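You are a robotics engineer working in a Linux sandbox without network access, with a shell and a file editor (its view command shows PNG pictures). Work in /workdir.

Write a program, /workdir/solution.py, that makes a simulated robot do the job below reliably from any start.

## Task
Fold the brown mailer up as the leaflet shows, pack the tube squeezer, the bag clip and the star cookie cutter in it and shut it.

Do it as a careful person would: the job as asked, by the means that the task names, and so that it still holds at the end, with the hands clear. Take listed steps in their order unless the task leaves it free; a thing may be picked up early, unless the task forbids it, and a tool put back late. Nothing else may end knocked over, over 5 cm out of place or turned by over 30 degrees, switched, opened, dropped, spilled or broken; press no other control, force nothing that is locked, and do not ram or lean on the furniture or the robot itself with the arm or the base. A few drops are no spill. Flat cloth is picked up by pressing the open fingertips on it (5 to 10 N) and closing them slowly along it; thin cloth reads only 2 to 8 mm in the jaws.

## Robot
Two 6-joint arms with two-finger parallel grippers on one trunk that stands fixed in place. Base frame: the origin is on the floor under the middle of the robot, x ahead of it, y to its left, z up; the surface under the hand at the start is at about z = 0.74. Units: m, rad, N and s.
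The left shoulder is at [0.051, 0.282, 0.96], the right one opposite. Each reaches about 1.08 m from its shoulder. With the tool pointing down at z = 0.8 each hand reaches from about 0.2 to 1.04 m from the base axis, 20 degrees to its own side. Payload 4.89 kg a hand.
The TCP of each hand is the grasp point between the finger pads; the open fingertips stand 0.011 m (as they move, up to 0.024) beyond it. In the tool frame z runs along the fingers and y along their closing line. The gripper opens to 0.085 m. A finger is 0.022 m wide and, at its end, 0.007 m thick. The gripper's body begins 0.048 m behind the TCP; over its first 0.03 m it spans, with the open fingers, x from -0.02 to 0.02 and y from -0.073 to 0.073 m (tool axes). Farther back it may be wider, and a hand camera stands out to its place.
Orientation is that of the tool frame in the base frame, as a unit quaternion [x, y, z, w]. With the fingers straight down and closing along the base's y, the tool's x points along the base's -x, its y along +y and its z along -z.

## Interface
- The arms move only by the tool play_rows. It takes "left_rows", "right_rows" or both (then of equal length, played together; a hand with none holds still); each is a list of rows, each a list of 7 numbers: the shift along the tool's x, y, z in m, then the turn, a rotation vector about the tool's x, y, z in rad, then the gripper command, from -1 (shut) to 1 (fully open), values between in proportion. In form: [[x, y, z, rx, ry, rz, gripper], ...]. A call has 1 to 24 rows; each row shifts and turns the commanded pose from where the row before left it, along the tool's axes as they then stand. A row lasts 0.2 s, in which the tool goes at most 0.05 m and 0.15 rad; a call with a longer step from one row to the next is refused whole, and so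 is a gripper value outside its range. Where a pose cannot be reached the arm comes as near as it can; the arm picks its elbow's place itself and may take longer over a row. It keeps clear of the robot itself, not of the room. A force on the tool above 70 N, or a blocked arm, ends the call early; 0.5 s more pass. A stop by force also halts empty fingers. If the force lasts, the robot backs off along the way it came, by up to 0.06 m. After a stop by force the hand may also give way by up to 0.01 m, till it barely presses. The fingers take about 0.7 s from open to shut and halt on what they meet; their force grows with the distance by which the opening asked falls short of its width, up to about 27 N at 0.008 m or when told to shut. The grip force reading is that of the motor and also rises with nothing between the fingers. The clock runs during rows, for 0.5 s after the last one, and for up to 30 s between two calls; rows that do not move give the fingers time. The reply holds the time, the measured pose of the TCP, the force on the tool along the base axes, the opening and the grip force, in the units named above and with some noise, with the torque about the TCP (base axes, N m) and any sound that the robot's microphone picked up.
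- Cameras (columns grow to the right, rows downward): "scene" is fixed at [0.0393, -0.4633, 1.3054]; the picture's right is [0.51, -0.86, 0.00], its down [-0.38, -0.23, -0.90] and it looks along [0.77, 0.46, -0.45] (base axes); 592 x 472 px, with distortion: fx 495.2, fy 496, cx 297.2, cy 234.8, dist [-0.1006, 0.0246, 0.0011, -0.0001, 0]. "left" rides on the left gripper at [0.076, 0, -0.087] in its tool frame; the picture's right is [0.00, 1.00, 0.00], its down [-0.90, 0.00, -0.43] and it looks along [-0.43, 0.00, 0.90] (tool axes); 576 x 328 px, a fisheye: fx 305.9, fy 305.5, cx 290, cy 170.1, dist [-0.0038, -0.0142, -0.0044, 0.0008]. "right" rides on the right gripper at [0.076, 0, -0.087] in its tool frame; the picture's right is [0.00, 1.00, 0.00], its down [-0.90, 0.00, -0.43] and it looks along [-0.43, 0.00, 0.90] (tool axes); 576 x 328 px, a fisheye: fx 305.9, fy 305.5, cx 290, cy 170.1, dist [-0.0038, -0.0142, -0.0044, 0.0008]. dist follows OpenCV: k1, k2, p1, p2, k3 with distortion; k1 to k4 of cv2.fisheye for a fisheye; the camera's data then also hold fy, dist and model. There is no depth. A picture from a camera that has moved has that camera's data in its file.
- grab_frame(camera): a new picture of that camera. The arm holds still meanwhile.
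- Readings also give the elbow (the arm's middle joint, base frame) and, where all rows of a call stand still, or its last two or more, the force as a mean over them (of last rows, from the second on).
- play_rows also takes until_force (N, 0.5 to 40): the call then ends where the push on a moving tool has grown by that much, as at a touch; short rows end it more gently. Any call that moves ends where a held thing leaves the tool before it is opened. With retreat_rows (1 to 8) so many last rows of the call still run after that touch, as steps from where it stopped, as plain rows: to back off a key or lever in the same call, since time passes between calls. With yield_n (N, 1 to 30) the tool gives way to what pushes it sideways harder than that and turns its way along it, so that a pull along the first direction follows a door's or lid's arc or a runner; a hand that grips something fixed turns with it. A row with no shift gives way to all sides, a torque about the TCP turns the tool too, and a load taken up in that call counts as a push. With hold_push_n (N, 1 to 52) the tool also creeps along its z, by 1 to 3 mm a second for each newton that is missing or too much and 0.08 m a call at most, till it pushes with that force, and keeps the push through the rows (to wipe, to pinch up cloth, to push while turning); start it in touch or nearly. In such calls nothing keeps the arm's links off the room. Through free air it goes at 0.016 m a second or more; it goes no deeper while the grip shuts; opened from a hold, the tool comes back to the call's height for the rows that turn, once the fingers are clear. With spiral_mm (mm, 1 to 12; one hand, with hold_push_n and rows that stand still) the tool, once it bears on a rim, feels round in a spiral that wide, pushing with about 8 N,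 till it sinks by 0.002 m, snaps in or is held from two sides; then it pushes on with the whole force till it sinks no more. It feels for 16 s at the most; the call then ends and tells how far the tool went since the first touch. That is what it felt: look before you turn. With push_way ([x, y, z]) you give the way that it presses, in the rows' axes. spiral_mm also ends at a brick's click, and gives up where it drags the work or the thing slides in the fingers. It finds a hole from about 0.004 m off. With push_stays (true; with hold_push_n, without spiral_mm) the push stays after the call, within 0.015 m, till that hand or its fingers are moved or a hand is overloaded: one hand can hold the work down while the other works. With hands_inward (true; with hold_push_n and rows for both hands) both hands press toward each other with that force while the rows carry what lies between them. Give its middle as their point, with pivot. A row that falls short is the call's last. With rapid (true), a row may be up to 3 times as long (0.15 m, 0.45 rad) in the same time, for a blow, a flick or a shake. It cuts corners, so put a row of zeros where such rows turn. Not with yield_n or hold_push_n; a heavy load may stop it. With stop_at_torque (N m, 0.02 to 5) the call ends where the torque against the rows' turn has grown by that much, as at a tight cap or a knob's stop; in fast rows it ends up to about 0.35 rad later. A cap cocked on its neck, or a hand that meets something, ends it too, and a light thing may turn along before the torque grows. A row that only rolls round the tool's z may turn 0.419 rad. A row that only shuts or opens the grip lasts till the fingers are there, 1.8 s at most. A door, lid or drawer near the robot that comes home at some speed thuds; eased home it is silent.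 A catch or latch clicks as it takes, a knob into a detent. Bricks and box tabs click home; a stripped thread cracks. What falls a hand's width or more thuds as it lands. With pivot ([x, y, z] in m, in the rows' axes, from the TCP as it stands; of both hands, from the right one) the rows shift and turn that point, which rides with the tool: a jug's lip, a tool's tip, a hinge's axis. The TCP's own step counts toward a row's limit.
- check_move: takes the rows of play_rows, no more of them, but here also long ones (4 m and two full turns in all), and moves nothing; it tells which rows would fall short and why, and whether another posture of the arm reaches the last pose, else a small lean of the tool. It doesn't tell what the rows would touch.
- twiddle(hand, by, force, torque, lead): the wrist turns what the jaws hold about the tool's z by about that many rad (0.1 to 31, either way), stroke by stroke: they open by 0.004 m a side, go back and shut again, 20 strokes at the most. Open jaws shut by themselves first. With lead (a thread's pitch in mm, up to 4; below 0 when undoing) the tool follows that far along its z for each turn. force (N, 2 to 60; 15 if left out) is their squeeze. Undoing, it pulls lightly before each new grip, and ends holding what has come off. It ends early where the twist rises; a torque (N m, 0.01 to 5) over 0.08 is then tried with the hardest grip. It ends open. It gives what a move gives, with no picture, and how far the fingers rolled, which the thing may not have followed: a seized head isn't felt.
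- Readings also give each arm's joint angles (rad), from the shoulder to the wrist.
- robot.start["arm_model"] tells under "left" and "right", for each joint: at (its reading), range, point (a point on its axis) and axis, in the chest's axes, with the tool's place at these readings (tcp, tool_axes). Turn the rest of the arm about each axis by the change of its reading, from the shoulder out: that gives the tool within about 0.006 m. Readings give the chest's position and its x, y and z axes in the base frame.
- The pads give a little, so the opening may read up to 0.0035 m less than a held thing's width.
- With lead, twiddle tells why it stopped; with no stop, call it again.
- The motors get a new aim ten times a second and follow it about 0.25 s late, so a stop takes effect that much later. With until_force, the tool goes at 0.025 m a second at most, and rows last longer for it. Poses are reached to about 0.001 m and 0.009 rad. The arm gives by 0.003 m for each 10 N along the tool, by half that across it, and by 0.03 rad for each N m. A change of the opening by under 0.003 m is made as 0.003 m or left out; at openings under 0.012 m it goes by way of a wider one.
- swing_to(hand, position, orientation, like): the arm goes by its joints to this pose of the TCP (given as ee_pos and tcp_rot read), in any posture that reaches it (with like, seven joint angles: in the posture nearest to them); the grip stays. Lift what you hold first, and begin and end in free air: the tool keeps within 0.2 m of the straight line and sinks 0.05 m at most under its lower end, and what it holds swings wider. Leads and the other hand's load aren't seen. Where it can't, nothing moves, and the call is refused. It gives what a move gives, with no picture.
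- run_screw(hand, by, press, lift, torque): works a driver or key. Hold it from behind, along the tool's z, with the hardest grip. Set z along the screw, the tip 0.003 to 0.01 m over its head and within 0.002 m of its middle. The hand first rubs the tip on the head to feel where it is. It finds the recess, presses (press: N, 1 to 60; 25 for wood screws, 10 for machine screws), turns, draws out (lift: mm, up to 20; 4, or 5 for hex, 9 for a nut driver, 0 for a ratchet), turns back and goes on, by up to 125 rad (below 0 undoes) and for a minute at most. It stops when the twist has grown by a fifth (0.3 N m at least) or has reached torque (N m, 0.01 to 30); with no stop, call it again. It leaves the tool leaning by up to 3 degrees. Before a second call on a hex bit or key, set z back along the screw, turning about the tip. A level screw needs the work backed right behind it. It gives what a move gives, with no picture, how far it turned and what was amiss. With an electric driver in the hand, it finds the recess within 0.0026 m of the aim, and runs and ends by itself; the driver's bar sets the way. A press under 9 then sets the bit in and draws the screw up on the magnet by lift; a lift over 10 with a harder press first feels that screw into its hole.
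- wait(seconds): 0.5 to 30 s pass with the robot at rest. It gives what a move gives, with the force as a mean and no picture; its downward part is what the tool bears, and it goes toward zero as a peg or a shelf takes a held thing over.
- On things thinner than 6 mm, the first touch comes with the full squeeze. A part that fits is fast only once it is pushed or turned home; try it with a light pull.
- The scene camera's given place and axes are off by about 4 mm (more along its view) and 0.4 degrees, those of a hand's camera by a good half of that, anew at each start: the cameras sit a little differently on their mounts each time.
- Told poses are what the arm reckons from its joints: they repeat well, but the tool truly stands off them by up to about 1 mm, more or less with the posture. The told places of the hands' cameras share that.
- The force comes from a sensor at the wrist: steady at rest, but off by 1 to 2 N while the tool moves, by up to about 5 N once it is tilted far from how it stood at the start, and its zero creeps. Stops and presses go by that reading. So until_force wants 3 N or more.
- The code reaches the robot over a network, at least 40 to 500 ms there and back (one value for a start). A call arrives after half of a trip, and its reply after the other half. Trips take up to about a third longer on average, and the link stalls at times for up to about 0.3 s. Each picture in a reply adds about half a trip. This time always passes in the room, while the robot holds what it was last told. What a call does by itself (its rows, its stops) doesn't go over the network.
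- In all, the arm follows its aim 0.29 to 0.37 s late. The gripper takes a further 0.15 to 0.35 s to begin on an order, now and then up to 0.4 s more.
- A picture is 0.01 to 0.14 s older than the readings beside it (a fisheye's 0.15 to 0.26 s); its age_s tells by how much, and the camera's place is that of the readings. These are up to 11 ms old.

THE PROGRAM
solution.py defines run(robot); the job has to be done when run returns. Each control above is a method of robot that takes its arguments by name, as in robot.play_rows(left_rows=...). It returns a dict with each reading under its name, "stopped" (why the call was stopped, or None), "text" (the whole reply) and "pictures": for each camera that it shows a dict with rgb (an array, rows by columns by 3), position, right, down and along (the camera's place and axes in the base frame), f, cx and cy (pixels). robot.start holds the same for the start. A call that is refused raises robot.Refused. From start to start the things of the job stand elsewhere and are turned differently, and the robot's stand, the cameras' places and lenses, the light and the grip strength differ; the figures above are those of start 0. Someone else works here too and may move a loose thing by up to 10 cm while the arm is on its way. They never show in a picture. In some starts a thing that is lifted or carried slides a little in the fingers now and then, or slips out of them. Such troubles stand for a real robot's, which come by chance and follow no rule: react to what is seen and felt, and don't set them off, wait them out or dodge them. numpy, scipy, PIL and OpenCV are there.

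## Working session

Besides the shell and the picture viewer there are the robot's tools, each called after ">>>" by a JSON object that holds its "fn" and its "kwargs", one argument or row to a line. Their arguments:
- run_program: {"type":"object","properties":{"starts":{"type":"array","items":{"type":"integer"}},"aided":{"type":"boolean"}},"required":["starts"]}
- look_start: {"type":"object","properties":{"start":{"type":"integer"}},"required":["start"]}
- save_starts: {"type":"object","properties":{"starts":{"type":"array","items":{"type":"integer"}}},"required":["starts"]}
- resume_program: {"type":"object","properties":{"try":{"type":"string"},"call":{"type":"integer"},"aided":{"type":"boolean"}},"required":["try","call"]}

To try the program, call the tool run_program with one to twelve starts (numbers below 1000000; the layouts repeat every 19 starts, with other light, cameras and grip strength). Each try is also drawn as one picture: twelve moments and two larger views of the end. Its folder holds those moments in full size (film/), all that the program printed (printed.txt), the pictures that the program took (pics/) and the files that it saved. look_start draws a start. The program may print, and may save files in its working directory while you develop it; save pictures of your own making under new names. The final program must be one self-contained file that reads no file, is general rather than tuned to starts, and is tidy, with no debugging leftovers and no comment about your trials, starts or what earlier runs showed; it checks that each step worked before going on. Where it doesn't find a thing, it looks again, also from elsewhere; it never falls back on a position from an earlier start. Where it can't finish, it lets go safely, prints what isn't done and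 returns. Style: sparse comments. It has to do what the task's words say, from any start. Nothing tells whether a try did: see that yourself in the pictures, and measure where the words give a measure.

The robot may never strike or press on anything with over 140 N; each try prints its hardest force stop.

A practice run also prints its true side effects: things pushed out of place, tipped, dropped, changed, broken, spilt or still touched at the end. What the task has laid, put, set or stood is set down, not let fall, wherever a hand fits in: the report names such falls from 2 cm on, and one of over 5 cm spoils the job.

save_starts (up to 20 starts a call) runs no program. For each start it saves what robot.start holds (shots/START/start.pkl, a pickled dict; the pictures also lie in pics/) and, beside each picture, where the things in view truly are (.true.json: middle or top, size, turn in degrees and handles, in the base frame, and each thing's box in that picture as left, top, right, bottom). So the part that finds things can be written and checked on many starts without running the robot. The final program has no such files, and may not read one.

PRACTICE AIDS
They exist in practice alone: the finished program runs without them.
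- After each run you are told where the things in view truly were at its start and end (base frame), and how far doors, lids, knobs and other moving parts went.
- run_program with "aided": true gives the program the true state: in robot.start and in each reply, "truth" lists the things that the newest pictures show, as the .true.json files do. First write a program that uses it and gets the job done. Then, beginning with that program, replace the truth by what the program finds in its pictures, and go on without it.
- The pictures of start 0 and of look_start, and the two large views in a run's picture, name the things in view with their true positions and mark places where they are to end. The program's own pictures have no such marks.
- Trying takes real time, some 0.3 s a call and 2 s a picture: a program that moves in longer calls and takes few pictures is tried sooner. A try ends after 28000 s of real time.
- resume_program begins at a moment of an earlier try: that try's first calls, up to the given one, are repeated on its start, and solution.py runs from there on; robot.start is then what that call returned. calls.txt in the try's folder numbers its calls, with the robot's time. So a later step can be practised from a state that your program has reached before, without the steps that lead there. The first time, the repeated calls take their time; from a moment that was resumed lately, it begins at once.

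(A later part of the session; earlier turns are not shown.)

```bash
cd /workdir; ls; wc -l src/*; cat src/70_job.py
```

```text
__pycache__
b.sh
mk.sh
old
pics
runs
shots
solution.py
src
start0
w
  192 src/10_rig.py
   68 src/20_model.py
  131 src/30_sight.py
  286 src/40_fold.py
  539 src/70_job.py
  107 src/80_debug.py
 1323 total


MIDDLE = vec(0, 46, 0)
DRAG_SPOTS = [vec(s * x, y, 0) for s in (1, -1) for x, y in (
    (190, 0), (125, 0), (110, -80), (110, 80), (106, 172), (45, 240), (45, -83), (50, 165), (60, 0))]
SURVEY = (500, 260, 18), (620, 200, 0)
SLOTS = {SQUEEZER: (8, 49), CLIP: (-20, -56), STAR: (-6, -6)}


class Job:
    def __init__(self, robot):
        self.arms = Arms(robot)
        self.edge = 560
        self.mounts = {hand: np.zeros(6) for hand in HANDS}
        self.place, self.things = None, {}
        self.angles, self.loose = dict.fromkeys(PANELS, 0.0), set()
        self.holder = None

    # Looking

    def travel(self, poses, frame=ROOM, height=190):
        """Takes the hands up, across and down to poses in `frame`."""
        arms, paths = self.arms, {}
        arms.frame = frame
        for hand, (point, axes, width) in poses.items():
            now, *rest = arms.pose(hand)
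            paths[hand] = [(vec(*now[:2], max(now[2], height)), *rest),
                           (vec(*point[:2], max(point[2], height)), axes, width), (point, axes, width)]
        if why := arms.move(paths, free=True):
            raise Failed(f"a hand met something on its way ({why})")

    def view(self, hand):
        arms = self.arms
        picture = arms.robot.grab_frame(camera=hand)["pictures"][hand]
        return View(hand, picture, arms.bulk(hand, False) + arms.bulk(OTHER[hand], True), self.edge)

    def watch(self, hands, camera=None, gap=140, over=MIDDLE):
        """Puts hands on their sides of the mailer and above it, with the cameras outward."""
        middle = self.place.out(over)
        self.travel({hand: (middle + vec(0, gap * SIDE[hand], 260), down(SIDE[hand] * EY if camera is None else camera), OPEN)
                     for hand in hands})

    def survey(self, shift=0):
        """Views of the whole table."""
        self.release()
        views = []
        for x, y, lean in SURVEY:
            self.travel({h: (vec(x - shift, (y + 2 * shift) * SIDE[h], 430), down(-EX, -lean), OPEN) for h in HANDS})
            views += [self.view(hand) for hand in HANDS]
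        return views

    def fit_mailer(self, views, place, changes, **options):
        angles = {**self.angles, **changes}
        names = sorted(name for name in self.loose | set(changes) if not name.endswith(("ear", "top", "inner")))

        def model(numbers):
            solids = mailer_solids({**angles, **dict(zip(names, numbers[3:]))})
            return [Frame(*numbers[:3]).out(solid) for solid in solids], self.mounts

        guess = *place.origin[:2], place.yaw, *(angles[name] for name in names)
        doubt = 30, 30, 10, *(20 if name in changes else 6 for name in names)
        numbers, miss = fit(views, MAILER, model, guess, doubt, **options)
        return miss, Frame(*numbers[:3]), {**changes, **dict(zip(names, numbers[3:]))}

    def locate(self, views, outcomes, anywhere):
        """Fits the mailer to the views, starting from the likeliest of the outcomes (each a set of angles)."""
        fits = []
        for changes in outcomes:
            place = self.place
            if anywhere:
                near = place.origin if place else vec(self.edge + 150, 0, 0)
                place = search(views, MAILER, mailer_solids({**self.angles, **changes}), near, 6, range(0, 360, 6))
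            fits.append((self.fit_mailer(views, place, changes, pitches=(4,)), changes))
        (_, place, angles), changes = min(fits, key=lambda f: f[0][0])
        miss, place, angles = self.fit_mailer(views, place, {name: angles[name] for name in changes})
        if miss < 0.13:
            self.place = place
            self.angles.update(angles)
            self.loose |= set(changes)
        return miss < 0.13

    def look(self, *outcomes, over=MIDDLE):
        """Finds the mailer anew with the free hands, and with it the angles that a step may have left."""
        for attempt in range(4):
            hands = [hand for hand in HANDS if hand != self.holder]
            if attempt % 2:
                views = self.survey(25 * (attempt - 1))
            else:
                self.watch(hands, over=over)
                views = [self.view(hand) for hand in hands]
            found = self.locate(views, outcomes or [{}], False) or self.locate(views, outcomes or [{}], True)
            if found and attempt % 2 == 0:
                self.arms.frame = self.place
                return views
        raise Failed("the mailer cannot be made out")

    def calibrate(self):
        """Works out how the cameras sit on the hands, from views of the flat blank with the hands turned three ways."""
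        solids = mailer_solids({})

        def model(numbers):
            return [Frame(*numbers[:3]).out(solid) for solid in solids], dict(zip(HANDS, numbers[3:].reshape(2, 6)))

        for _ in range(3):
            views = self.look()
            self.watch(HANDS, -EX, 120)
            views += [self.view(hand) for hand in HANDS]
            for hand in HANDS:
                middle = self.place.out(MIDDLE) + 260 * EZ
                self.travel({hand: (middle + 50 * SIDE[hand] * EY, down(-SIDE[hand] * EY), OPEN),
                             OTHER[hand]: (middle - 300 * SIDE[hand] * EY, down(-EX), OPEN)})
                views.append(self.view(hand))
            guess = *self.place.origin[:2], self.place.yaw, *np.zeros(12)
            numbers, miss = fit(views, MAILER, model, guess, (30, 30, 10, *[2, 2, 2, 0.25, 0.25, 0.25] * 2), (2, 1))
            if miss < 0.06 and np.abs(numbers[3:]).max() < 10:
                self.place, self.mounts = Frame(*numbers[:3]), model(numbers)[1]
                return
        raise Failed("the cameras' views of the blank do not agree")

    def spot(self, thing, views, low=0):
        """Finds a thing in the views; tells whether it was there."""
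        solids = thing_solids(thing, low)
        near = self.things[thing].origin if thing in self.things else vec(self.edge + 150, 0, 0)
        place = search(views, thing, solids, near, 4, range(0, REPEAT[thing], 12))
        numbers, miss = fit(views, thing, lambda n: ([Frame(*n).out(solid) for solid in solids], self.mounts),
                            (*place.origin[:2], place.yaw), (30, 30, 30))
        if miss < 0.6:
            self.things[thing] = Frame(*numbers)
        return miss < 0.6

    def seek(self, thing, views=None):
        for shift in (0, 50, -30):
            if self.spot(thing, views or self.survey(shift)):
                return
            views = None
        raise Failed(f"the {thing} cannot be found")

    def take_stock(self):
        for shift in (0, 50, -30):
            views = self.survey(shift)
            self.edge = table_edge(views)
            views = [View(v.hand, v.picture, v.balls, self.edge) for v in views]
            if self.locate(views, [{}], True):
                break
        else:
            raise Failed("the mailer cannot be found")
        for thing in THINGS:
            self.seek(thing, views)
        self.across = Frame(max(self.edge + 150, 540), 100, 0)
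        self.facing = Frame(max(self.edge + 110, 490), 120, -90)

    def until(self, task, done, step, tries=3):
        for _ in range(tries):
            if done():
                return
            step()
        if not done():
            raise Failed(f"could not {task}")

    # Handling the things

    def grip_place(self, thing):
        """The thing's frame, turned to the grip that keeps the fingers off the others and the camera toward the robot."""
        place = self.things[thing]
        others = [(other, p) for other, p in self.things.items() if other != thing]

        def worth(grip):
            tips = grip.out([(0, s * (WIDTH[thing] / 2 + 15), 0) for s in (1, -1)])
            gaps = [np.linalg.norm(np.maximum(np.abs(p.into(tip)[:2]) - vec(LENGTH[other], WIDTH[other]) / 2, 0))
                    for other, p in others for tip in tips]
            return min(18, *gaps) - abs(grip.yaw) / 20

        grips = [Frame(*place.origin[:2], place.yaw + deg) for deg in range(0, 360, 36 if thing == STAR else 180)]
        grip = max((g for g in grips if abs(g.yaw) < 110), key=worth)
        return grip, worth(grip)

    def inside(self, thing):
        return self.angles["front"] > 45 and (np.abs(self.place.into(self.things[thing].origin)[:2]) < (86, 50)).all()

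    def grasp(self, thing, height):
        """Takes a thing, looking at it from close by first. Returns the hand."""
        arms, axes, wide = self.arms, down(-EX), WIDTH[thing] + 22
        for _ in range(8):
            grip, low = self.grip_place(thing)[0], CARD * self.inside(thing)
            hand = "left" if grip.origin[1] > self.facing.origin[1] - 60 else "right"
            self.make_room(OTHER[hand], grip.origin)
            self.travel({hand: (110 * EZ, axes, wide)}, grip, height)
            if not self.spot(thing, [self.view(hand)], low):
                self.seek(thing)
                continue
            arms.frame = self.grip_place(thing)[0]
            if not arms.frame.near(grip, 25, 180):
                continue
            arms.move({hand: [(80 * EZ, axes, wide), (28 * EZ, axes, wide)]}, step=25, rest=0)
            if not arms.move({hand: ((4 + low) * EZ, axes, wide)}, step=5, rest=1, until_force=8):
                tight = WIDTH[thing] - 14
                sink = finger_length(tight) - finger_length(WIDTH[thing])
                arms.move({hand: ((4 + low - sink) * EZ, axes, tight)}, rest=4)
                if arms.opening(hand) > tight + 4:
                    arms.carrier = hand
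                    return hand
            arms.shift(hand, 0 * EZ, wide, rest=3)
        raise Failed(f"could not grip the {thing}")

    def make_room(self, hand, point):
        """Moves an idle hand up and aside if it is near a point."""
        self.arms.frame = ROOM
        tip = self.arms.pose(hand)[0]
        if (tip[1] - point[1]) * SIDE[hand] < 260:
            self.travel({hand: (vec(min(tip[0], 650), point[1] + 300 * SIDE[hand], 260), down(-EX), OPEN)})

    def bring(self, thing, path, to, low):
        """Carries the thing in the hand through points to the frame `to`, sets it down and looks where it lies."""
        arms, hand, axes = self.arms, self.arms.carrier, down(-EX)
        arms.frame = to
        point, first, tight = arms.pose(hand)
        legs = [(vec(*point[:2], path[0][2]), first, tight)] + [(to.into(p), axes, tight) for p in path]
        if not arms.move({hand: legs}, step=25):
            self.things[thing] = to
            self.spot(thing, [self.view(hand)], path[-1][2] - 4)
            slid = np.clip(to.into(self.things[thing].origin)[0], -20, 20)
            arms.move({hand: [(vec(-slid, 0, z), axes, tight) for z in (path[-1][2], low + 14)]}, rest=0, until_force=5)
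        self.set_down(WIDTH[thing] + 10)
        self.things[thing] = Frame(*to.out(arms.tip(hand))[:2], to.yaw)
        arms.move({hand: (vec(*arms.pose(hand)[0][:2], 105), *arms.pose(hand)[1:])}, step=25, free=True)
        self.check(thing, hand, low)

    def set_down(self, width):
        """Lowers what is still in the hand till it rests, and lets go."""
        arms = self.arms
        hand, arms.carrier = arms.carrier, None
        point, axes, tight = arms.pose(hand)
        if arms.opening(hand) > tight + 4:
            arms.move({hand: (vec(*point[:2], 1.5), axes, tight)}, step=2.5, rest=1, until_force=4)
        arms.shift(hand, 0 * EZ, width, rest=3)

    def in_the_way(self, thing):
        x, y, _ = self.things[thing].origin
        blank = self.place.out(np.vstack(mailer_solids({})))
        swept = np.vstack([blank + way - self.place.out(MIDDLE) for way in self.course()])
        gap = -cv2.pointPolygonTest(cv2.convexHull(swept[:, :2].astype("f4")), (x, y), True)
        return gap < LENGTH[thing] / 2 + 5 or -190 < y < 465

    def park(self, thing):
        hand = self.grasp(thing, 110)
        others = [p.origin for other, p in self.things.items() if other != thing]
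        ys = (520, 600) if hand == "left" else (-330, -440)
        spots = [vec(self.edge + x, y, 0) for y in ys for x in (80, 200)]
        spot = max(spots, key=lambda s: min(110, *(np.linalg.norm(s - other) for other in others)))
        self.bring(thing, [spot + 32 * EZ], Frame(*spot[:2], 0), 0)

    def check(self, thing, hand, low=0):
        """Looks at where a thing lies now, from the hand that has just left it."""
        if not self.spot(thing, [self.view(hand)], low):
            self.seek(thing)

    def clear_table(self):
        def blocking():
            return [thing for thing in THINGS if self.in_the_way(thing)]

        self.until("clear the table", lambda: not blocking(),
                   lambda: self.park(max(blocking(), key=lambda thing: self.grip_place(thing)[1] // 6)), 7)

    # Placing and holding the mailer

    def course(self):
        """The way of the blank's middle to the workplace, keeping away from the back of the table."""
        now, to = self.place.out(MIDDLE), self.across.out(MIDDLE)
        return [now, vec(min(now[0], to[0]), to[1], 0), to]

    def drag(self):
        """Slides and turns the flat blank toward the workplace under two fingers."""
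        arms, now, course = self.arms, self.place, self.course()
        spin = np.clip(1.08 * wrap(self.across.yaw - now.yaw), -65, 65)
        way = [(point, 0) for point in course] + [(course[-1], deg) for deg in np.linspace(0, spin, 7)[1:]]
        tracks = [np.array([point + turn(EZ, now.yaw + deg) @ (spot - MIDDLE) for point, deg in way]) for spot in DRAG_SPOTS]
        tracks = [t for t in tracks if t[:, 0].min() > self.edge + 20 and t[:, 0].max() < min(self.edge + 400, 900)]
        pair = max(((a, b) for a in tracks for b in tracks), key=lambda p: (p[0] - p[1])[:, 1].min())

        def poses(index, z):
            return {hand: [(track[i] + z * EZ, turn(EZ, way[i][1] - spin / 2) @ down(-EX), 0) for i in index]
                    for hand, track in zip(HANDS, pair)}

        self.travel({hand: path[0] for hand, path in poses([0], 12).items()}, height=100)
        arms.move(poses([0], -3), step=4)
        arms.move(poses(range(1, len(way)), -3), step=8)
        arms.move(poses([-1], 40), step=15, rest=0)
        self.place = Frame(*(course[-1] - turn(EZ, now.yaw + spin) @ MIDDLE)[:2], now.yaw + spin)
        self.look()

    def lay_across(self):
        def step():
            self.clear_table()
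            self.look()
            self.drag()

        self.until("slide the blank into place", lambda: self.place.near(self.across, 25, 6), step, 9)

    def slide(self, to):
        self.release()
        self.make_room("left", self.place.origin)
        self.arms.frame = self.place
        carry(self.arms, to)
        self.place = self.arms.frame
        self.look()

    def bring_to(self, to):
        """Sees to it that the mailer is at a workplace."""
        if not self.place.near(to, 40, 10):
            self.release()
            if self.angles["front"] < 60:
                self.lay_across()
            else:
                self.until("slide the tray into place", lambda: self.place.near(to, 20, 6), lambda: self.slide(to))

    def hold(self, hand, to, point, axes, push):
        """Holds the mailer down at a workplace with one hand."""
        def step():
            if self.holder:
                self.release()
                self.look()
            self.bring_to(to)
            self.watch(HANDS)
            self.arms.frame, self.holder, meant = self.place, hand, self.place
            firm = press(self.arms, hand, point, axes, push)
            self.look()
            if not (firm and self.place.near(meant, 6, 4)):
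                self.release()

        def done():
            self.arms.frame = self.place
            return self.holder == hand and self.place.near(to, 45, 12) and bear(self.arms, hand, push)

        self.until("hold the mailer down", done, step)

    def hold_base(self, hand):
        out = outward(hand)
        self.hold(hand, self.facing, 32 * out + CARD * EZ, down(out, 15), -38 * EZ)

    def release(self):
        if self.holder:
            hand, self.holder = self.holder, None
            self.arms.shift(hand, 16 * EZ, step=6, rest=0)
            self.arms.shift(hand, 110 * EZ, free=True)

    # Folding

    def fold_front(self):
        def step():
            self.hold("left", self.across, vec(0, 28, CARD), down(EY, 20), -42 * EZ)
            raise_front(self.arms)
            self.release()
            self.look(*({"front": deg, "left front ear": ear, "right front ear": ear}
                        for deg, ear in ((85, -10), (45, 0), (5, 0))))

        self.until("raise the front wall", lambda: self.angles["front"] > 72, step, 4)

    def fold_back(self):
        arms, angles = self.arms, self.angles

        def step():
            self.hold("right", self.across, vec(0, -24, CARD), down(-EY, 4), -34 * EZ)
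            if angles["back"] + angles["lid"] < 22:
                lift_lid(arms)
                self.look({"back": 29, "lid": 13}, {"back": 0, "lid": 3})
            else:
                before = {name: angles[name] for name in ("back", "lid")}
                raise_back(arms, angles["back"], angles["lid"])
                self.release()
                self.look({"back": 80, "lid": -45, "left back ear": -13, "right back ear": -13}, before)

        self.until("raise the back wall", lambda: angles["back"] > 68, step, 6)

    def fold_ears(self, hand):
        ears = {1: f"{hand} back ear", -1: f"{hand} front ear"}

        def step():
            self.hold_base(OTHER[hand])
            before = {name: self.angles[name] for name in ears.values()}
            for end, name in ears.items():
                if before[name] < 60:
                    turn_ear(self.arms, hand, end)
            square = dict.fromkeys(before, 90)
            self.look(square, *({**square, name: deg} for name, deg in before.items()), before)

        self.until(f"turn the {hand} ears in", lambda: min(self.angles[name] for name in ears.values()) > 60, step)

    def fix(self, angles):
        self.angles.update(angles)
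        self.loose -= set(angles)

    def fold_side(self, hand):
        arms, angles = self.arms, self.angles
        names = [f"{hand} {part}" for part in ("outer", "top", "inner")]
        outer, top, inner = names

        def state(*degrees):
            return dict(zip(names, degrees))

        def step():
            self.hold_base(OTHER[hand])
            if angles[outer] < 30 or angles[top] + angles[inner] < 40:
                for end, wall in ((-1, "front"), (1, "back")):
                    if angles[wall] < 84 and angles[outer] < 30:
                        stroke_ear(arms, hand, end)
                arms.shift(hand, 140 * outward(hand), rest=0)
                raise_side(arms, hand)
                self.look(state(50, 18, 42), state(20, 5, 25), state(0, 0, 8))
            else:
                clicked = roll_side(arms, hand, angles[outer], angles[top] + angles[inner])
                self.look(state(90, 84, 96), state(50, 33, 70))
                if clicked and angles[outer] > 80:
                    self.fix({**state(89.6, 84, 96), "front": 89, "back": 89})

        self.until(f"lock the {hand} side wall", lambda: angles[outer] > 80 and outer not in self.loose, step, 7)

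    def fold_wing(self, hand):
        name = f"{hand} wing"

        def step():
            self.hold_base(OTHER[hand])
            fold_wing(self.arms, hand, self.angles["back"] + self.angles["lid"])
            self.release()
            self.look({name: 97}, {name: 50}, {name: 5})

        self.until(f"fold the {hand} wing", lambda: self.angles[name] > 92, step)

    def fold(self):
        self.take_stock()
        self.clear_table()
        self.lay_across()
        self.calibrate()
        self.fold_front()
        self.fold_back()
        for hand in ("right", "left"):
            self.fold_ears(hand)
        for hand in ("left", "right"):
            self.fold_side(hand)
        for hand in ("right", "left"):
            self.fold_wing(hand)

    # Packing and shutting

    def corners(self, thing):
        return self.place.into(self.things[thing].out(np.vstack(thing_solids(thing, 0))))

    def stowed(self, thing):
        """Whether a thing lies in the tray, clear of the ways of the wings and the flap."""
        corners = self.corners(thing)
        return np.abs(corners[:, 0]).max() < 73 and -43 < corners[:, 1].min() and corners[:, 1].max() < 54

    def put_in(self, thing):
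        self.look()
        self.bring_to(self.facing)
        hand = self.grasp(thing, 190)
        x, y = SLOTS[thing][0], 3.5
        path = [(x, y, 88)]
        if not self.inside(thing):
            out = outward(hand)[0]
            far = np.linalg.norm(self.things[thing].origin - self.place.origin) > 240
            path = [(190 * out, -14, 32 if far else 88), (150 * out, -14, 88), (x, -14, 88), (x, y, 76)]
        to = Frame(*self.place.out((x, y, 0))[:2], self.place.yaw + 90)
        self.bring(thing, self.place.out(path), to, CARD)

    def push_aside(self, thing):
        arms, side = self.arms, np.sign(SLOTS[thing][1])
        hand = "right" if side > 0 else "left"
        corners = self.corners(thing)
        y = corners[:, 1].mean()
        start, end = side * ((side * corners[:, 0]).min() - 18), SLOTS[thing][1] - side * (WIDTH[thing] / 2 + 10.5)
        self.make_room(OTHER[hand], self.place.origin)
        self.travel({hand: (vec(start, y, 30), down(-EY), 0)}, self.place, 100)
        if not arms.move({hand: (vec(start, y, 7), down(-EY), 0)}, step=5, rest=0, until_force=6):
            arms.move({hand: [(vec(x, y, 7), down(-EY), 0) for x in (end, end - 6 * side)]}, step=5, rest=0)
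        arms.move({hand: [(vec(end - 6 * side, y, 70), down(-EY), 0), (vec(end / 2, y, 110), down(-EY), 60)]}, free=True)
        self.check(thing, hand, CARD)

    def pack(self, thing):
        def done():
            return self.stowed(thing) and (thing == STAR or abs(self.corners(thing)[:, 0].mean() - SLOTS[thing][1]) < 6)

        def step():
            if self.stowed(thing):
                self.push_aside(thing)
            else:
                self.put_in(thing)

        self.until(f"pack the {thing}", done, step, 7)

    def shut(self):
        arms, angles = self.arms, self.angles

        def step():
            self.hold("right", self.facing, vec(99.5, 0, 65), down(EX, 20), vec(-5, 0, -36))
            slope = angles["back"] + angles["lid"]
            if angles["flap"] < 45:
                fold_flap(arms, slope, angles["flap"])
                self.look({"flap": 65}, {"flap": 10})
                return
            if slope < 150:
                lower_lid(arms, slope, angles["flap"])
            self.look({"lid": 90, "flap": 90}, {"lid": 65, "flap": 100}, {"lid": 25, "flap": 70})
            if angles["lid"] > 58:
                press(arms, "left", vec(0, -28, 65), down(-EX), -10 * EZ)
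                arms.wait(4)
                arms.shift("left", 40 * EZ, step=10, rest=0)
                self.release()
                self.look({"lid": 91, "flap": 89}, {"lid": 65, "flap": 100}, {"lid": 25, "flap": 70}, over=190 * EY)

        self.look()
        self.make_room("right", self.place.origin)
        self.travel({"left": (vec(0, -8, 110), down(-EY), OPEN)}, self.place)
        for thing in THINGS:
            self.check(thing, "left", CARD)
        for thing in THINGS:
            if not self.stowed(thing):
                self.pack(thing)
        self.until("shut the lid", lambda: angles["lid"] > 86 and not self.holder, step, 6)

    def let_go(self):
        if self.arms.carrier:
            self.set_down(60)
        self.release()
        for hand in HANDS:
            point, axes, width = self.arms.pose(hand)
            self.arms.move({hand: [(point, axes, max(width, 24)), (vec(*point[:2], max(point[2], 230)), axes, max(width, 24))]})


def run(robot):
    job = Job(robot)
    steps = [("fold the mailer", job.fold), *((f"pack the {t}", lambda t=t: job.pack(t)) for t in THINGS),
             ("shut the mailer", job.shut)]
    try:
        while steps:
            steps[0][1]()
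            steps.pop(0)
    except (Failed, robot.Refused) as reason:
        print(f"Stopped: {reason}. Not done: {', '.join(name for name, _ in steps)}.")
        job.let_go()
```

```bash
cd /workdir; cat src/10_rig.py src/20_model.py
```

```text
"""Folds the brown mailer, packs three things in it and shuts it.

Lengths are in mm, with z = 0 on the table top; angles are in degrees.
The mailer's frame lies in the middle of its base, with x along the base and y toward the lid.
"""
import re

import cv2
import numpy as np
from scipy.spatial.transform import Rotation

HANDS = ("left", "right")
OTHER = {"left": "right", "right": "left"}
SIDE = {"left": 1, "right": -1}
EX, EY, EZ = np.eye(3)
TABLE = 740 * EZ
OPEN = 85.0


class Failed(Exception):
    pass


def vec(*v):
    return np.array(v, float)


def unit(v):
    return np.asarray(v, float) / np.linalg.norm(v)


def sin(deg):
    return np.sin(np.radians(deg))


def cos(deg):
    return np.cos(np.radians(deg))


def wrap(deg, span=360):
    return (deg + span / 2) % span - span / 2


def turn(axis, deg):
    return Rotation.from_rotvec(np.radians(deg) * np.asarray(axis, float)).as_matrix()


def aim(way, camera):
    """Tool axes with the fingers along `way` and the hand camera on the side of `camera`."""
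    z = unit(way)
    x = unit(camera - z * (camera @ z))
    return np.column_stack([x, np.cross(z, x), z])


def down(camera, deg=0):
    """Fingers down, the wrist leaning by `deg` toward the camera's side."""
    return turn(np.cross(EZ, unit(camera)), deg) @ aim(-EZ, camera)


def finger_length(width):
    """How far the fingertips stand beyond the TCP at this opening."""
    return np.sqrt(57.5 ** 2 - (width / 2 - 5.5) ** 2) - 33


class Frame:
    """A place on the table top."""

    def __init__(self, x, y, yaw):
        self.origin, self.yaw, self.axes = vec(x, y, 0), wrap(yaw), turn(EZ, yaw)

    def out(self, p):
        return np.asarray(p, float) @ self.axes.T + self.origin

    def into(self, p):
        return (np.asarray(p, float) - self.origin) @ self.axes

    def near(self, other, gap, deg):
        return np.linalg.norm(self.origin - other.origin) < gap and abs(wrap(self.yaw - other.yaw)) < deg


ROOM = Frame(0, 0, 0)


class Arms:
    """Moves the fingertips through poses (point, axes, opening) that are given in `frame`."""

    def __init__(self, robot):
        self.robot, self.last, self.frame = robot, robot.start, ROOM
        self.goal = {h: self.measured(h) for h in HANDS}
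        self.width = {h: self.opening(h) for h in HANDS}
        self.heard, self.carrier = "", None

    def opening(self, hand):
        return min(1000 * self.last[hand + "_gripper_width"], OPEN)

    def measured(self, hand):
        tcp = 1000 * vec(*self.last[hand + "_ee_pos"]) - TABLE
        return tcp, Rotation.from_quat(self.last[hand + "_tcp_rot"]).as_matrix()

    def pose(self, hand):
        tcp, axes = self.goal[hand]
        tip = tcp + axes[:, 2] * finger_length(self.width[hand])
        return self.frame.into(tip), self.frame.axes.T @ axes, self.width[hand]

    def tip(self, hand):
        tcp, axes = self.measured(hand)
        return self.frame.into(tcp + axes[:, 2] * finger_length(self.opening(hand)))

    def force(self, hand):
        return vec(*self.last.get(hand + "_mean force", self.last[hand + "_contact_force"])) @ self.frame.axes

    def _state(self, hand, point, axes, width):
        """A pose as numbers to interpolate: point, lean, roll (within the wrist's range) and opening."""
        axes = self.frame.axes @ axes
        lean = Rotation.align_vectors([axes[:, 2]], [-EZ])[0]
        x = -lean.inv().apply(axes[:, 0])
        middle = -20 * SIDE[hand]
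        roll = middle + wrap(np.degrees(np.arctan2(x[1], x[0])) - middle)
        return vec(*point, *lean.as_rotvec()[:2], np.radians(roll), width)

    def _steps(self, states, step):
        """Cuts the legs between the states into steps that fit in a row."""
        steps = {h: [self._state(h, *self.pose(h))] for h in states}
        for i in range(max(map(len, states.values()))):
            legs = {h: (steps[h][-1], s[min(i, len(s) - 1)] - steps[h][-1]) for h, s in states.items()}
            count = 1
            for _, d in legs.values():
                angle = np.linalg.norm(d[3:5]) + abs(d[5])
                count = max(count, (np.linalg.norm(d[:3]) + 24 * angle) / step, angle / 0.14, abs(d[6]) / 20)
            count = int(np.ceil(count - 1e-6))
            for hand, (begin, d) in legs.items():
                steps[hand] += [begin + d * k / count for k in range(1, count + 1)]
        return {h: s[1:] for h, s in steps.items()}

    def _row(self, hand, state):
        axes = Rotation.from_rotvec([*state[3:5], 0]).as_matrix() @ turn(EZ, np.degrees(state[5])) @ down(-EX)
        tcp = self.frame.out(state[:3]) - axes[:, 2] * finger_length(state[6])
        old_tcp, old_axes = self.goal[hand]
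        self.goal[hand], self.width[hand] = (tcp, axes), state[6]
        spin = Rotation.from_matrix(old_axes.T @ axes).as_rotvec()
        grip = np.clip(2 * state[6] / OPEN - 1, -1, 1)
        return [float(x) for x in (*((tcp - old_tcp) @ old_axes / 1000), *spin, grip)]

    def move(self, paths, step=40, rest=2, free=False, **options):
        """Plays a pose or a list of poses for each hand, then rests. Returns why it ended early, or None.

        `free` says that the hands end in free air, where the commanded pose can be taken from the readings."""
        states = {h: [self._state(h, *pose) for pose in (p if isinstance(p, list) else [p])] for h, p in paths.items()}
        states = {h: s + s[-1:] * rest for h, s in self._steps(states, step).items()}
        while left := len(next(iter(states.values()))):
            count = left if left <= 24 else min(24, left - 4)
            rows = {h + "_rows": [self._row(h, state) for state in s[:count]] for h, s in states.items()}
            self.take(self.robot.play_rows(**rows, **options))
            why = self.last["stopped"]
            for hand in states:
                off = np.linalg.norm(self.measured(hand)[0] - self.goal[hand][0])
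                if why or off > 4 + np.linalg.norm(self.force(hand)) or free and count == left:
                    self.goal[hand] = self.measured(hand)
            if why and (self.carrier or "left the tool" not in why):
                return why
            if why:
                count = min(int(re.search(r"row (\d+)", self.last["text"])[1]), left - 1)
            states = {h: s[count:] for h, s in states.items()}
            if count < left:
                states = self._steps(states, 45)
        return None

    def take(self, reply):
        self.last = reply
        self.heard += reply["text"]

    def shift(self, hand, by, width=None, **options):
        point, axes, now = self.pose(hand)
        return self.move({hand: (point + by, axes, now if width is None else width)}, **options)

    def wait(self, seconds):
        self.take(self.robot.wait(seconds=seconds))

    def bulk(self, hand, arm):
        """Balls (middle, radius) that cover a hand's fingers and, with `arm`, the rest of it up to the elbow."""
        tcp, axes = self.measured(hand)
        half = self.opening(hand) / 2
        balls = [(0, s * y, back, radius) for s in (1, -1) for y, back, radius in (
            (half + 4, 6, 14), (half + 4, 18, 14), (half + 4, 30, 14), (half + 12, 48, 21), (24 + half / 2, 64, 24),
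            (45 + half / 4, 80, 24), (12, 72, 24))]
        if arm:
            balls += [(76, 0, 120, 40), (0, 0, 105, 55), (0, 0, 150, 60), (0, 0, 200, 70), (0, 0, 275, 150)]
        balls = [(tcp + axes @ (x, y, finger_length(2 * half) - back), radius) for x, y, back, radius in balls]
        if arm:
            elbow = 1000 * vec(*self.last[hand + "_elbow"]) - TABLE
            balls += [(point, 120) for point in np.linspace(balls[-1][0], elbow, 5)]
        return balls


CARD = 3.0
MAILER = "brown mailer"
SQUEEZER, CLIP, STAR = THINGS = "tube squeezer", "bag clip", "star cookie cutter"
WIDTH = {SQUEEZER: 34, CLIP: 20, STAR: 48}
LENGTH = {SQUEEZER: 72, CLIP: 86, STAR: 53}
REPEAT = {SQUEEZER: 180, CLIP: 180, STAR: 72}


def mailer_panels():
    """Each panel of the blank: its parent, a point on its crease, the way it lies from there, and its outline."""
    def whole(half):
        return half + [(-x, y) for x, y in half[::-1]]

    panels = {
        "base": (None, None, None, whole([(93.4, -51.5), (93.4, 51.5)])),
        "front": ("base", (0, -51.5), -EY, whole([(90, -51.5), (90, -114.4)])),
        "back": ("base", (0, 51.5), EY, whole([(90, 51.5), (90, 114.3)])),
        "lid": ("back", (0, 114.3), EY, whole([(82.2, 114.3), (82.2, 214)])),
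        "flap": ("lid", (0, 214), EY, whole([(77, 214), (77, 251), (74.3, 261), (67, 268.3), (57, 271)])),
    }
    ear = [(90, 54.5), (136, 54.5), (136, 96), (115, 110), (90, 111)]
    for hand in HANDS:
        s = -SIDE[hand]
        for name, parent, outline in [
            ("front ear", "front", [(x, -y) for x, y in ear]),
            ("back ear", "back", ear),
            ("wing", "lid", [(82.2, 115), (97, 118), (109, 125), (122, 140), (135.4, 160),
                             (135.4, 190), (82.2, 207)]),
            ("outer", "base", [(93.4, -52.5), (156.4, -52.5), (156.4, 52.5), (93.4, 52.5)]),
            ("top", hand + " outer", [(156.4, -52.5), (163.1, -52.5), (163.1, 52.5), (156.4, 52.5)]),
            ("inner", hand + " top", [(163.1, -49), (223.4, -45.5), (223.4, 45.5), (163.1, 49)]),
        ]:
            panels[f"{hand} {name}"] = parent, (s * outline[0][0], 0), s * EX, [(s * x, y) for x, y in outline]
    return panels


PANELS = mailer_panels()


def prism(outline, low, high):
    return np.array([(x, y, z) for z in (low, high) for x, y in outline], float)


def mailer_solids(angles):
    """The corners of each panel with the creases bent by `angles`."""
    moves, solids = {}, []
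    for name, (parent, crease, way, outline) in PANELS.items():
        spin, shift = moves.get(parent, (np.eye(3), np.zeros(3)))
        if angles.get(name):
            bend, point = turn(np.cross(way, EZ), angles[name]), vec(*crease, CARD / 2)
            spin, shift = spin @ bend, shift + spin @ (point - bend @ point)
        moves[name] = spin, shift
        solids.append(prism(outline, 0, CARD) @ spin.T + shift)
    return solids


def thing_solids(thing, low):
    """Convex parts of a thing that is gripped along y."""
    if thing == STAR:
        def corner(radius, deg):
            return radius * sin(deg), radius * cos(deg)
        outlines = [[(0, 0), corner(16, d - 36), corner(28, d), corner(16, d + 36)] for d in range(0, 360, 72)]
    else:
        x, y = LENGTH[thing] / 2, WIDTH[thing] / 2
        outlines = [[(a * (x - c), b * (y - 3 + c)) for a in (1, -1) for b in (1, -1) for c in (0, 3)]]
    return [prism(outline, low, low + 16) for outline in outlines]
```

```bash
cd /workdir; cat src/30_sight.py
```

```text
class View:
    """A hand camera's picture, as masks of the things' colours that can be laid out on the table top."""

    def __init__(self, hand, picture, balls, edge):
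        self.hand, self.picture, self.balls, self.edge = hand, picture, balls, edge
        self.eye = 1000 * vec(*picture["position"]) - TABLE
        self.axes = np.column_stack([picture[k] for k in ("right", "down", "along")])
        rows, columns = np.indices(picture["rgb"].shape[:2])
        x, y = (columns - picture["cx"]) / picture["f"], (rows - picture["cy"]) / picture["fy"]
        slant = np.hypot(x, y)
        rays = np.dstack([x * np.sinc(slant / np.pi), y * np.sinc(slant / np.pi), np.cos(slant)]) @ self.axes.T
        clear = (rays[..., 2] < -0.2) & (slant < 1.02)
        for middle, radius in balls:
            distance = np.linalg.norm(middle - self.eye)
            clear &= rays @ unit(middle - self.eye) < np.sqrt(1 - min(radius / distance, 0.5) ** 2)

        red, green, blue = np.moveaxis(np.log(cv2.GaussianBlur(picture["rgb"].astype("f4"), (0, 0), 0.7) + 8), 2, 0)
        light, warm, lush = (red + green + blue) / 3, red - blue, green - (red + blue) / 2
        ground = self.eye - rays * self.eye[2] / np.minimum(rays[..., 2:], -0.2)
        table = clear & (ground[..., 0] > edge) & (ground[..., 0] < edge + 600) & (np.abs(ground[..., 1]) < 650)
        table &= (np.abs(warm) < 0.35) & (np.abs(lush) < 0.1)
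        if table.sum() > 500:
            table &= warm < np.percentile(warm[table], 40)
            light, warm, lush = (layer - np.median(layer[table]) for layer in (light, warm, lush))

        def ramp(layer, low, high):
            return np.clip((layer - low) / (high - low), 0, 1)

        pink = ramp(-lush, 0.05, 0.13) * ramp(warm + 0.4 * lush, -0.1, 0)
        self.masks = {SQUEEZER: ramp(-warm, 0.3, 0.8), CLIP: ramp(lush - 0.15 * np.abs(warm), 0.18, 0.42),
                      STAR: pink.copy(), MAILER: ramp(warm, 0.16, 0.32)}
        rims = cv2.findContours((pink > 0.5).astype("u1"), cv2.RETR_EXTERNAL, cv2.CHAIN_APPROX_SIMPLE)[0]
        self.masks[STAR] = np.maximum(pink, cv2.drawContours(np.zeros_like(pink), rims, -1, 1, -1))
        coloured = cv2.dilate(sum(self.masks[thing] for thing in THINGS), np.ones((5, 5))) > 0.5
        self.known = {what: (clear & ~coloured if what == MAILER else clear).astype("f4") for what in self.masks}
        self.shade = np.dstack([light, warm, clear.astype("f4")])

    def lay_out(self, image, corner, shape, pitch):
        """The image as it falls on the table, in cells of `pitch`; columns run along x and rows along y."""
        rows, columns = np.indices(shape)
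        ground = np.dstack([corner[0] + pitch * columns, corner[1] + pitch * rows, np.zeros(shape)])
        x, y, z = np.moveaxis((ground - self.eye) @ self.axes, 2, 0)
        p, off = self.picture, np.hypot(x, y) + 1e-9
        slant = np.minimum(np.arctan2(off, z), 1.3)
        scale = slant * np.polyval([*p["dist"][::-1], 1], slant ** 2) / off
        return cv2.remap(image, (p["cx"] + p["f"] * scale * x).astype("f4"), (p["cy"] + p["fy"] * scale * y).astype("f4"),
                         cv2.INTER_LINEAR)

    def evidence(self, what, corner, shape, pitch):
        seen, known = (self.lay_out(image[what], corner, shape, pitch) for image in (self.masks, self.known))
        return seen, known * (corner[0] + pitch * np.arange(shape[1], dtype="f4") > self.edge + 4)

    def cast(self, solids, mount):
        """Where the solids' corners seem to fall on the table, with the camera `mount` (mm, degrees) off its place."""
        eye, spin = self.eye + self.axes @ mount[:3], turn(self.axes @ mount[3:], 1)
        rays = [(solid - eye) @ spin for solid in solids]
        return [self.eye[:2] - ray[:, :2] * self.eye[2] / np.minimum(ray[:, 2:], -40) for ray in rays]


def draw(shadows, corner, shape, pitch):
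    image = np.zeros((2 * shape[0], 2 * shape[1]), "u1")
    for points in shadows:
        hull = cv2.convexHull(np.round(((points - corner) * 2 / pitch + 0.5) * 16).astype("i4"))
        cv2.fillConvexPoly(image, hull, 255, cv2.LINE_8, 4)
    return cv2.resize(image, shape[::-1], interpolation=cv2.INTER_AREA).astype("f4") / 255


def fit(views, what, model, guess, doubt, pitches=(4, 2, 1)):
    """Adjusts numbers from `guess` till the outline of the solids that `model` makes of them covers `what`.

    Returns the numbers and the share of the outlined and the coloured area on which the two disagree."""
    numbers, doubt = vec(*guess), vec(*doubt)
    for pitch in pitches:
        solids, mounts = model(numbers)
        patches = []
        for view in views:
            points = np.clip(np.vstack(view.cast(solids, mounts[view.hand])), view.eye[:2] - 650, view.eye[:2] + 650)
            corner = points.min(0) - 10 * pitch
            shape = tuple(((points.max(0) - corner) / pitch + 11).astype(int)[::-1])
            patches.append((view, (corner, shape, pitch), *view.evidence(what, corner, shape, pitch)))

        def misfit(numbers):
            solids, mounts = model(numbers)
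            return np.concatenate([
                cv2.GaussianBlur((draw(view.cast(solids, mounts[view.hand]), *grid) - seen) * known, (0, 0), 1.5).ravel()
                for view, grid, seen, known in patches])

        weight, nudges = 0.4 * pitch ** 2, pitch * np.clip(doubt / 20, 0.25, 1.5)
        for _ in range(8):
            slopes = np.array([(misfit(numbers + d) - misfit(numbers - d)) / (2 * d.sum()) for d in np.diag(nudges)], "f4")
            change = np.linalg.solve(weight * slopes @ slopes.T + np.diag(doubt ** -2),
                                     weight * slopes @ misfit(numbers) + (numbers - guess) / doubt ** 2)
            numbers -= change
            if np.abs(change / nudges).max() < 0.3:
                break
    area = sum((seen * known).sum() for _, _, seen, known in patches)
    return numbers, np.abs(misfit(numbers)).sum() / (area + 1) if area * pitch ** 2 > 400 else 1.0


def search(views, what, solids, near, pitch, yaws):
    """The place on the table where the solids' outline covers most of `what`, allowing for parallax as at `near`."""
    corner, shape = vec(100, -1000), (2000 // pitch, 1300 // pitch)
    half = int(1.3 * np.linalg.norm(np.vstack(solids)[:, :2], axis=1).max() / pitch) + 4
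    votes = [(2 * seen - 1) * known for seen, known in (view.evidence(what, corner, shape, pitch) for view in views)]
    best = -np.inf, None
    for yaw in yaws:
        placed = [Frame(*near[:2], yaw).out(solid) for solid in solids]
        score = 0
        for view, vote in zip(views, votes):
            stamp = draw(view.cast(placed, np.zeros(6)), near[:2] - half * pitch, (2 * half + 1,) * 2, pitch)
            stamp = 1.5 * stamp - 0.5 * cv2.dilate(stamp, np.ones((5, 5)))
            score = score + cv2.filter2D(vote, -1, stamp, borderType=cv2.BORDER_CONSTANT)
        _, top, _, cell = cv2.minMaxLoc(score)
        if top > best[0]:
            best = top, Frame(*(corner + pitch * vec(*cell)), yaw)
    return best[1]


def table_edge(views):
    """The x of the table's front edge: the line along y on which all views show a step in colour."""
    corner, shape, pitch = vec(250, -600), (600, 220), 2
    steps = []
    for view in views:
        plan = view.lay_out(view.shade, corner, shape, pitch)
        step = np.abs(plan[:, 4:, :2] - plan[:, :-4, :2]) @ (1, 3)
        steps.append(np.where(np.minimum(plan[:, 4:, 2], plan[:, :-4, 2]) > 0.99, np.minimum(step, 0.3), np.nan))
    steps = np.vstack(steps)
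    score = np.nansum(steps, 0) / (np.isfinite(steps).sum(0) + 200)
    return corner[0] + pitch * (2 + np.argmax(score))
```

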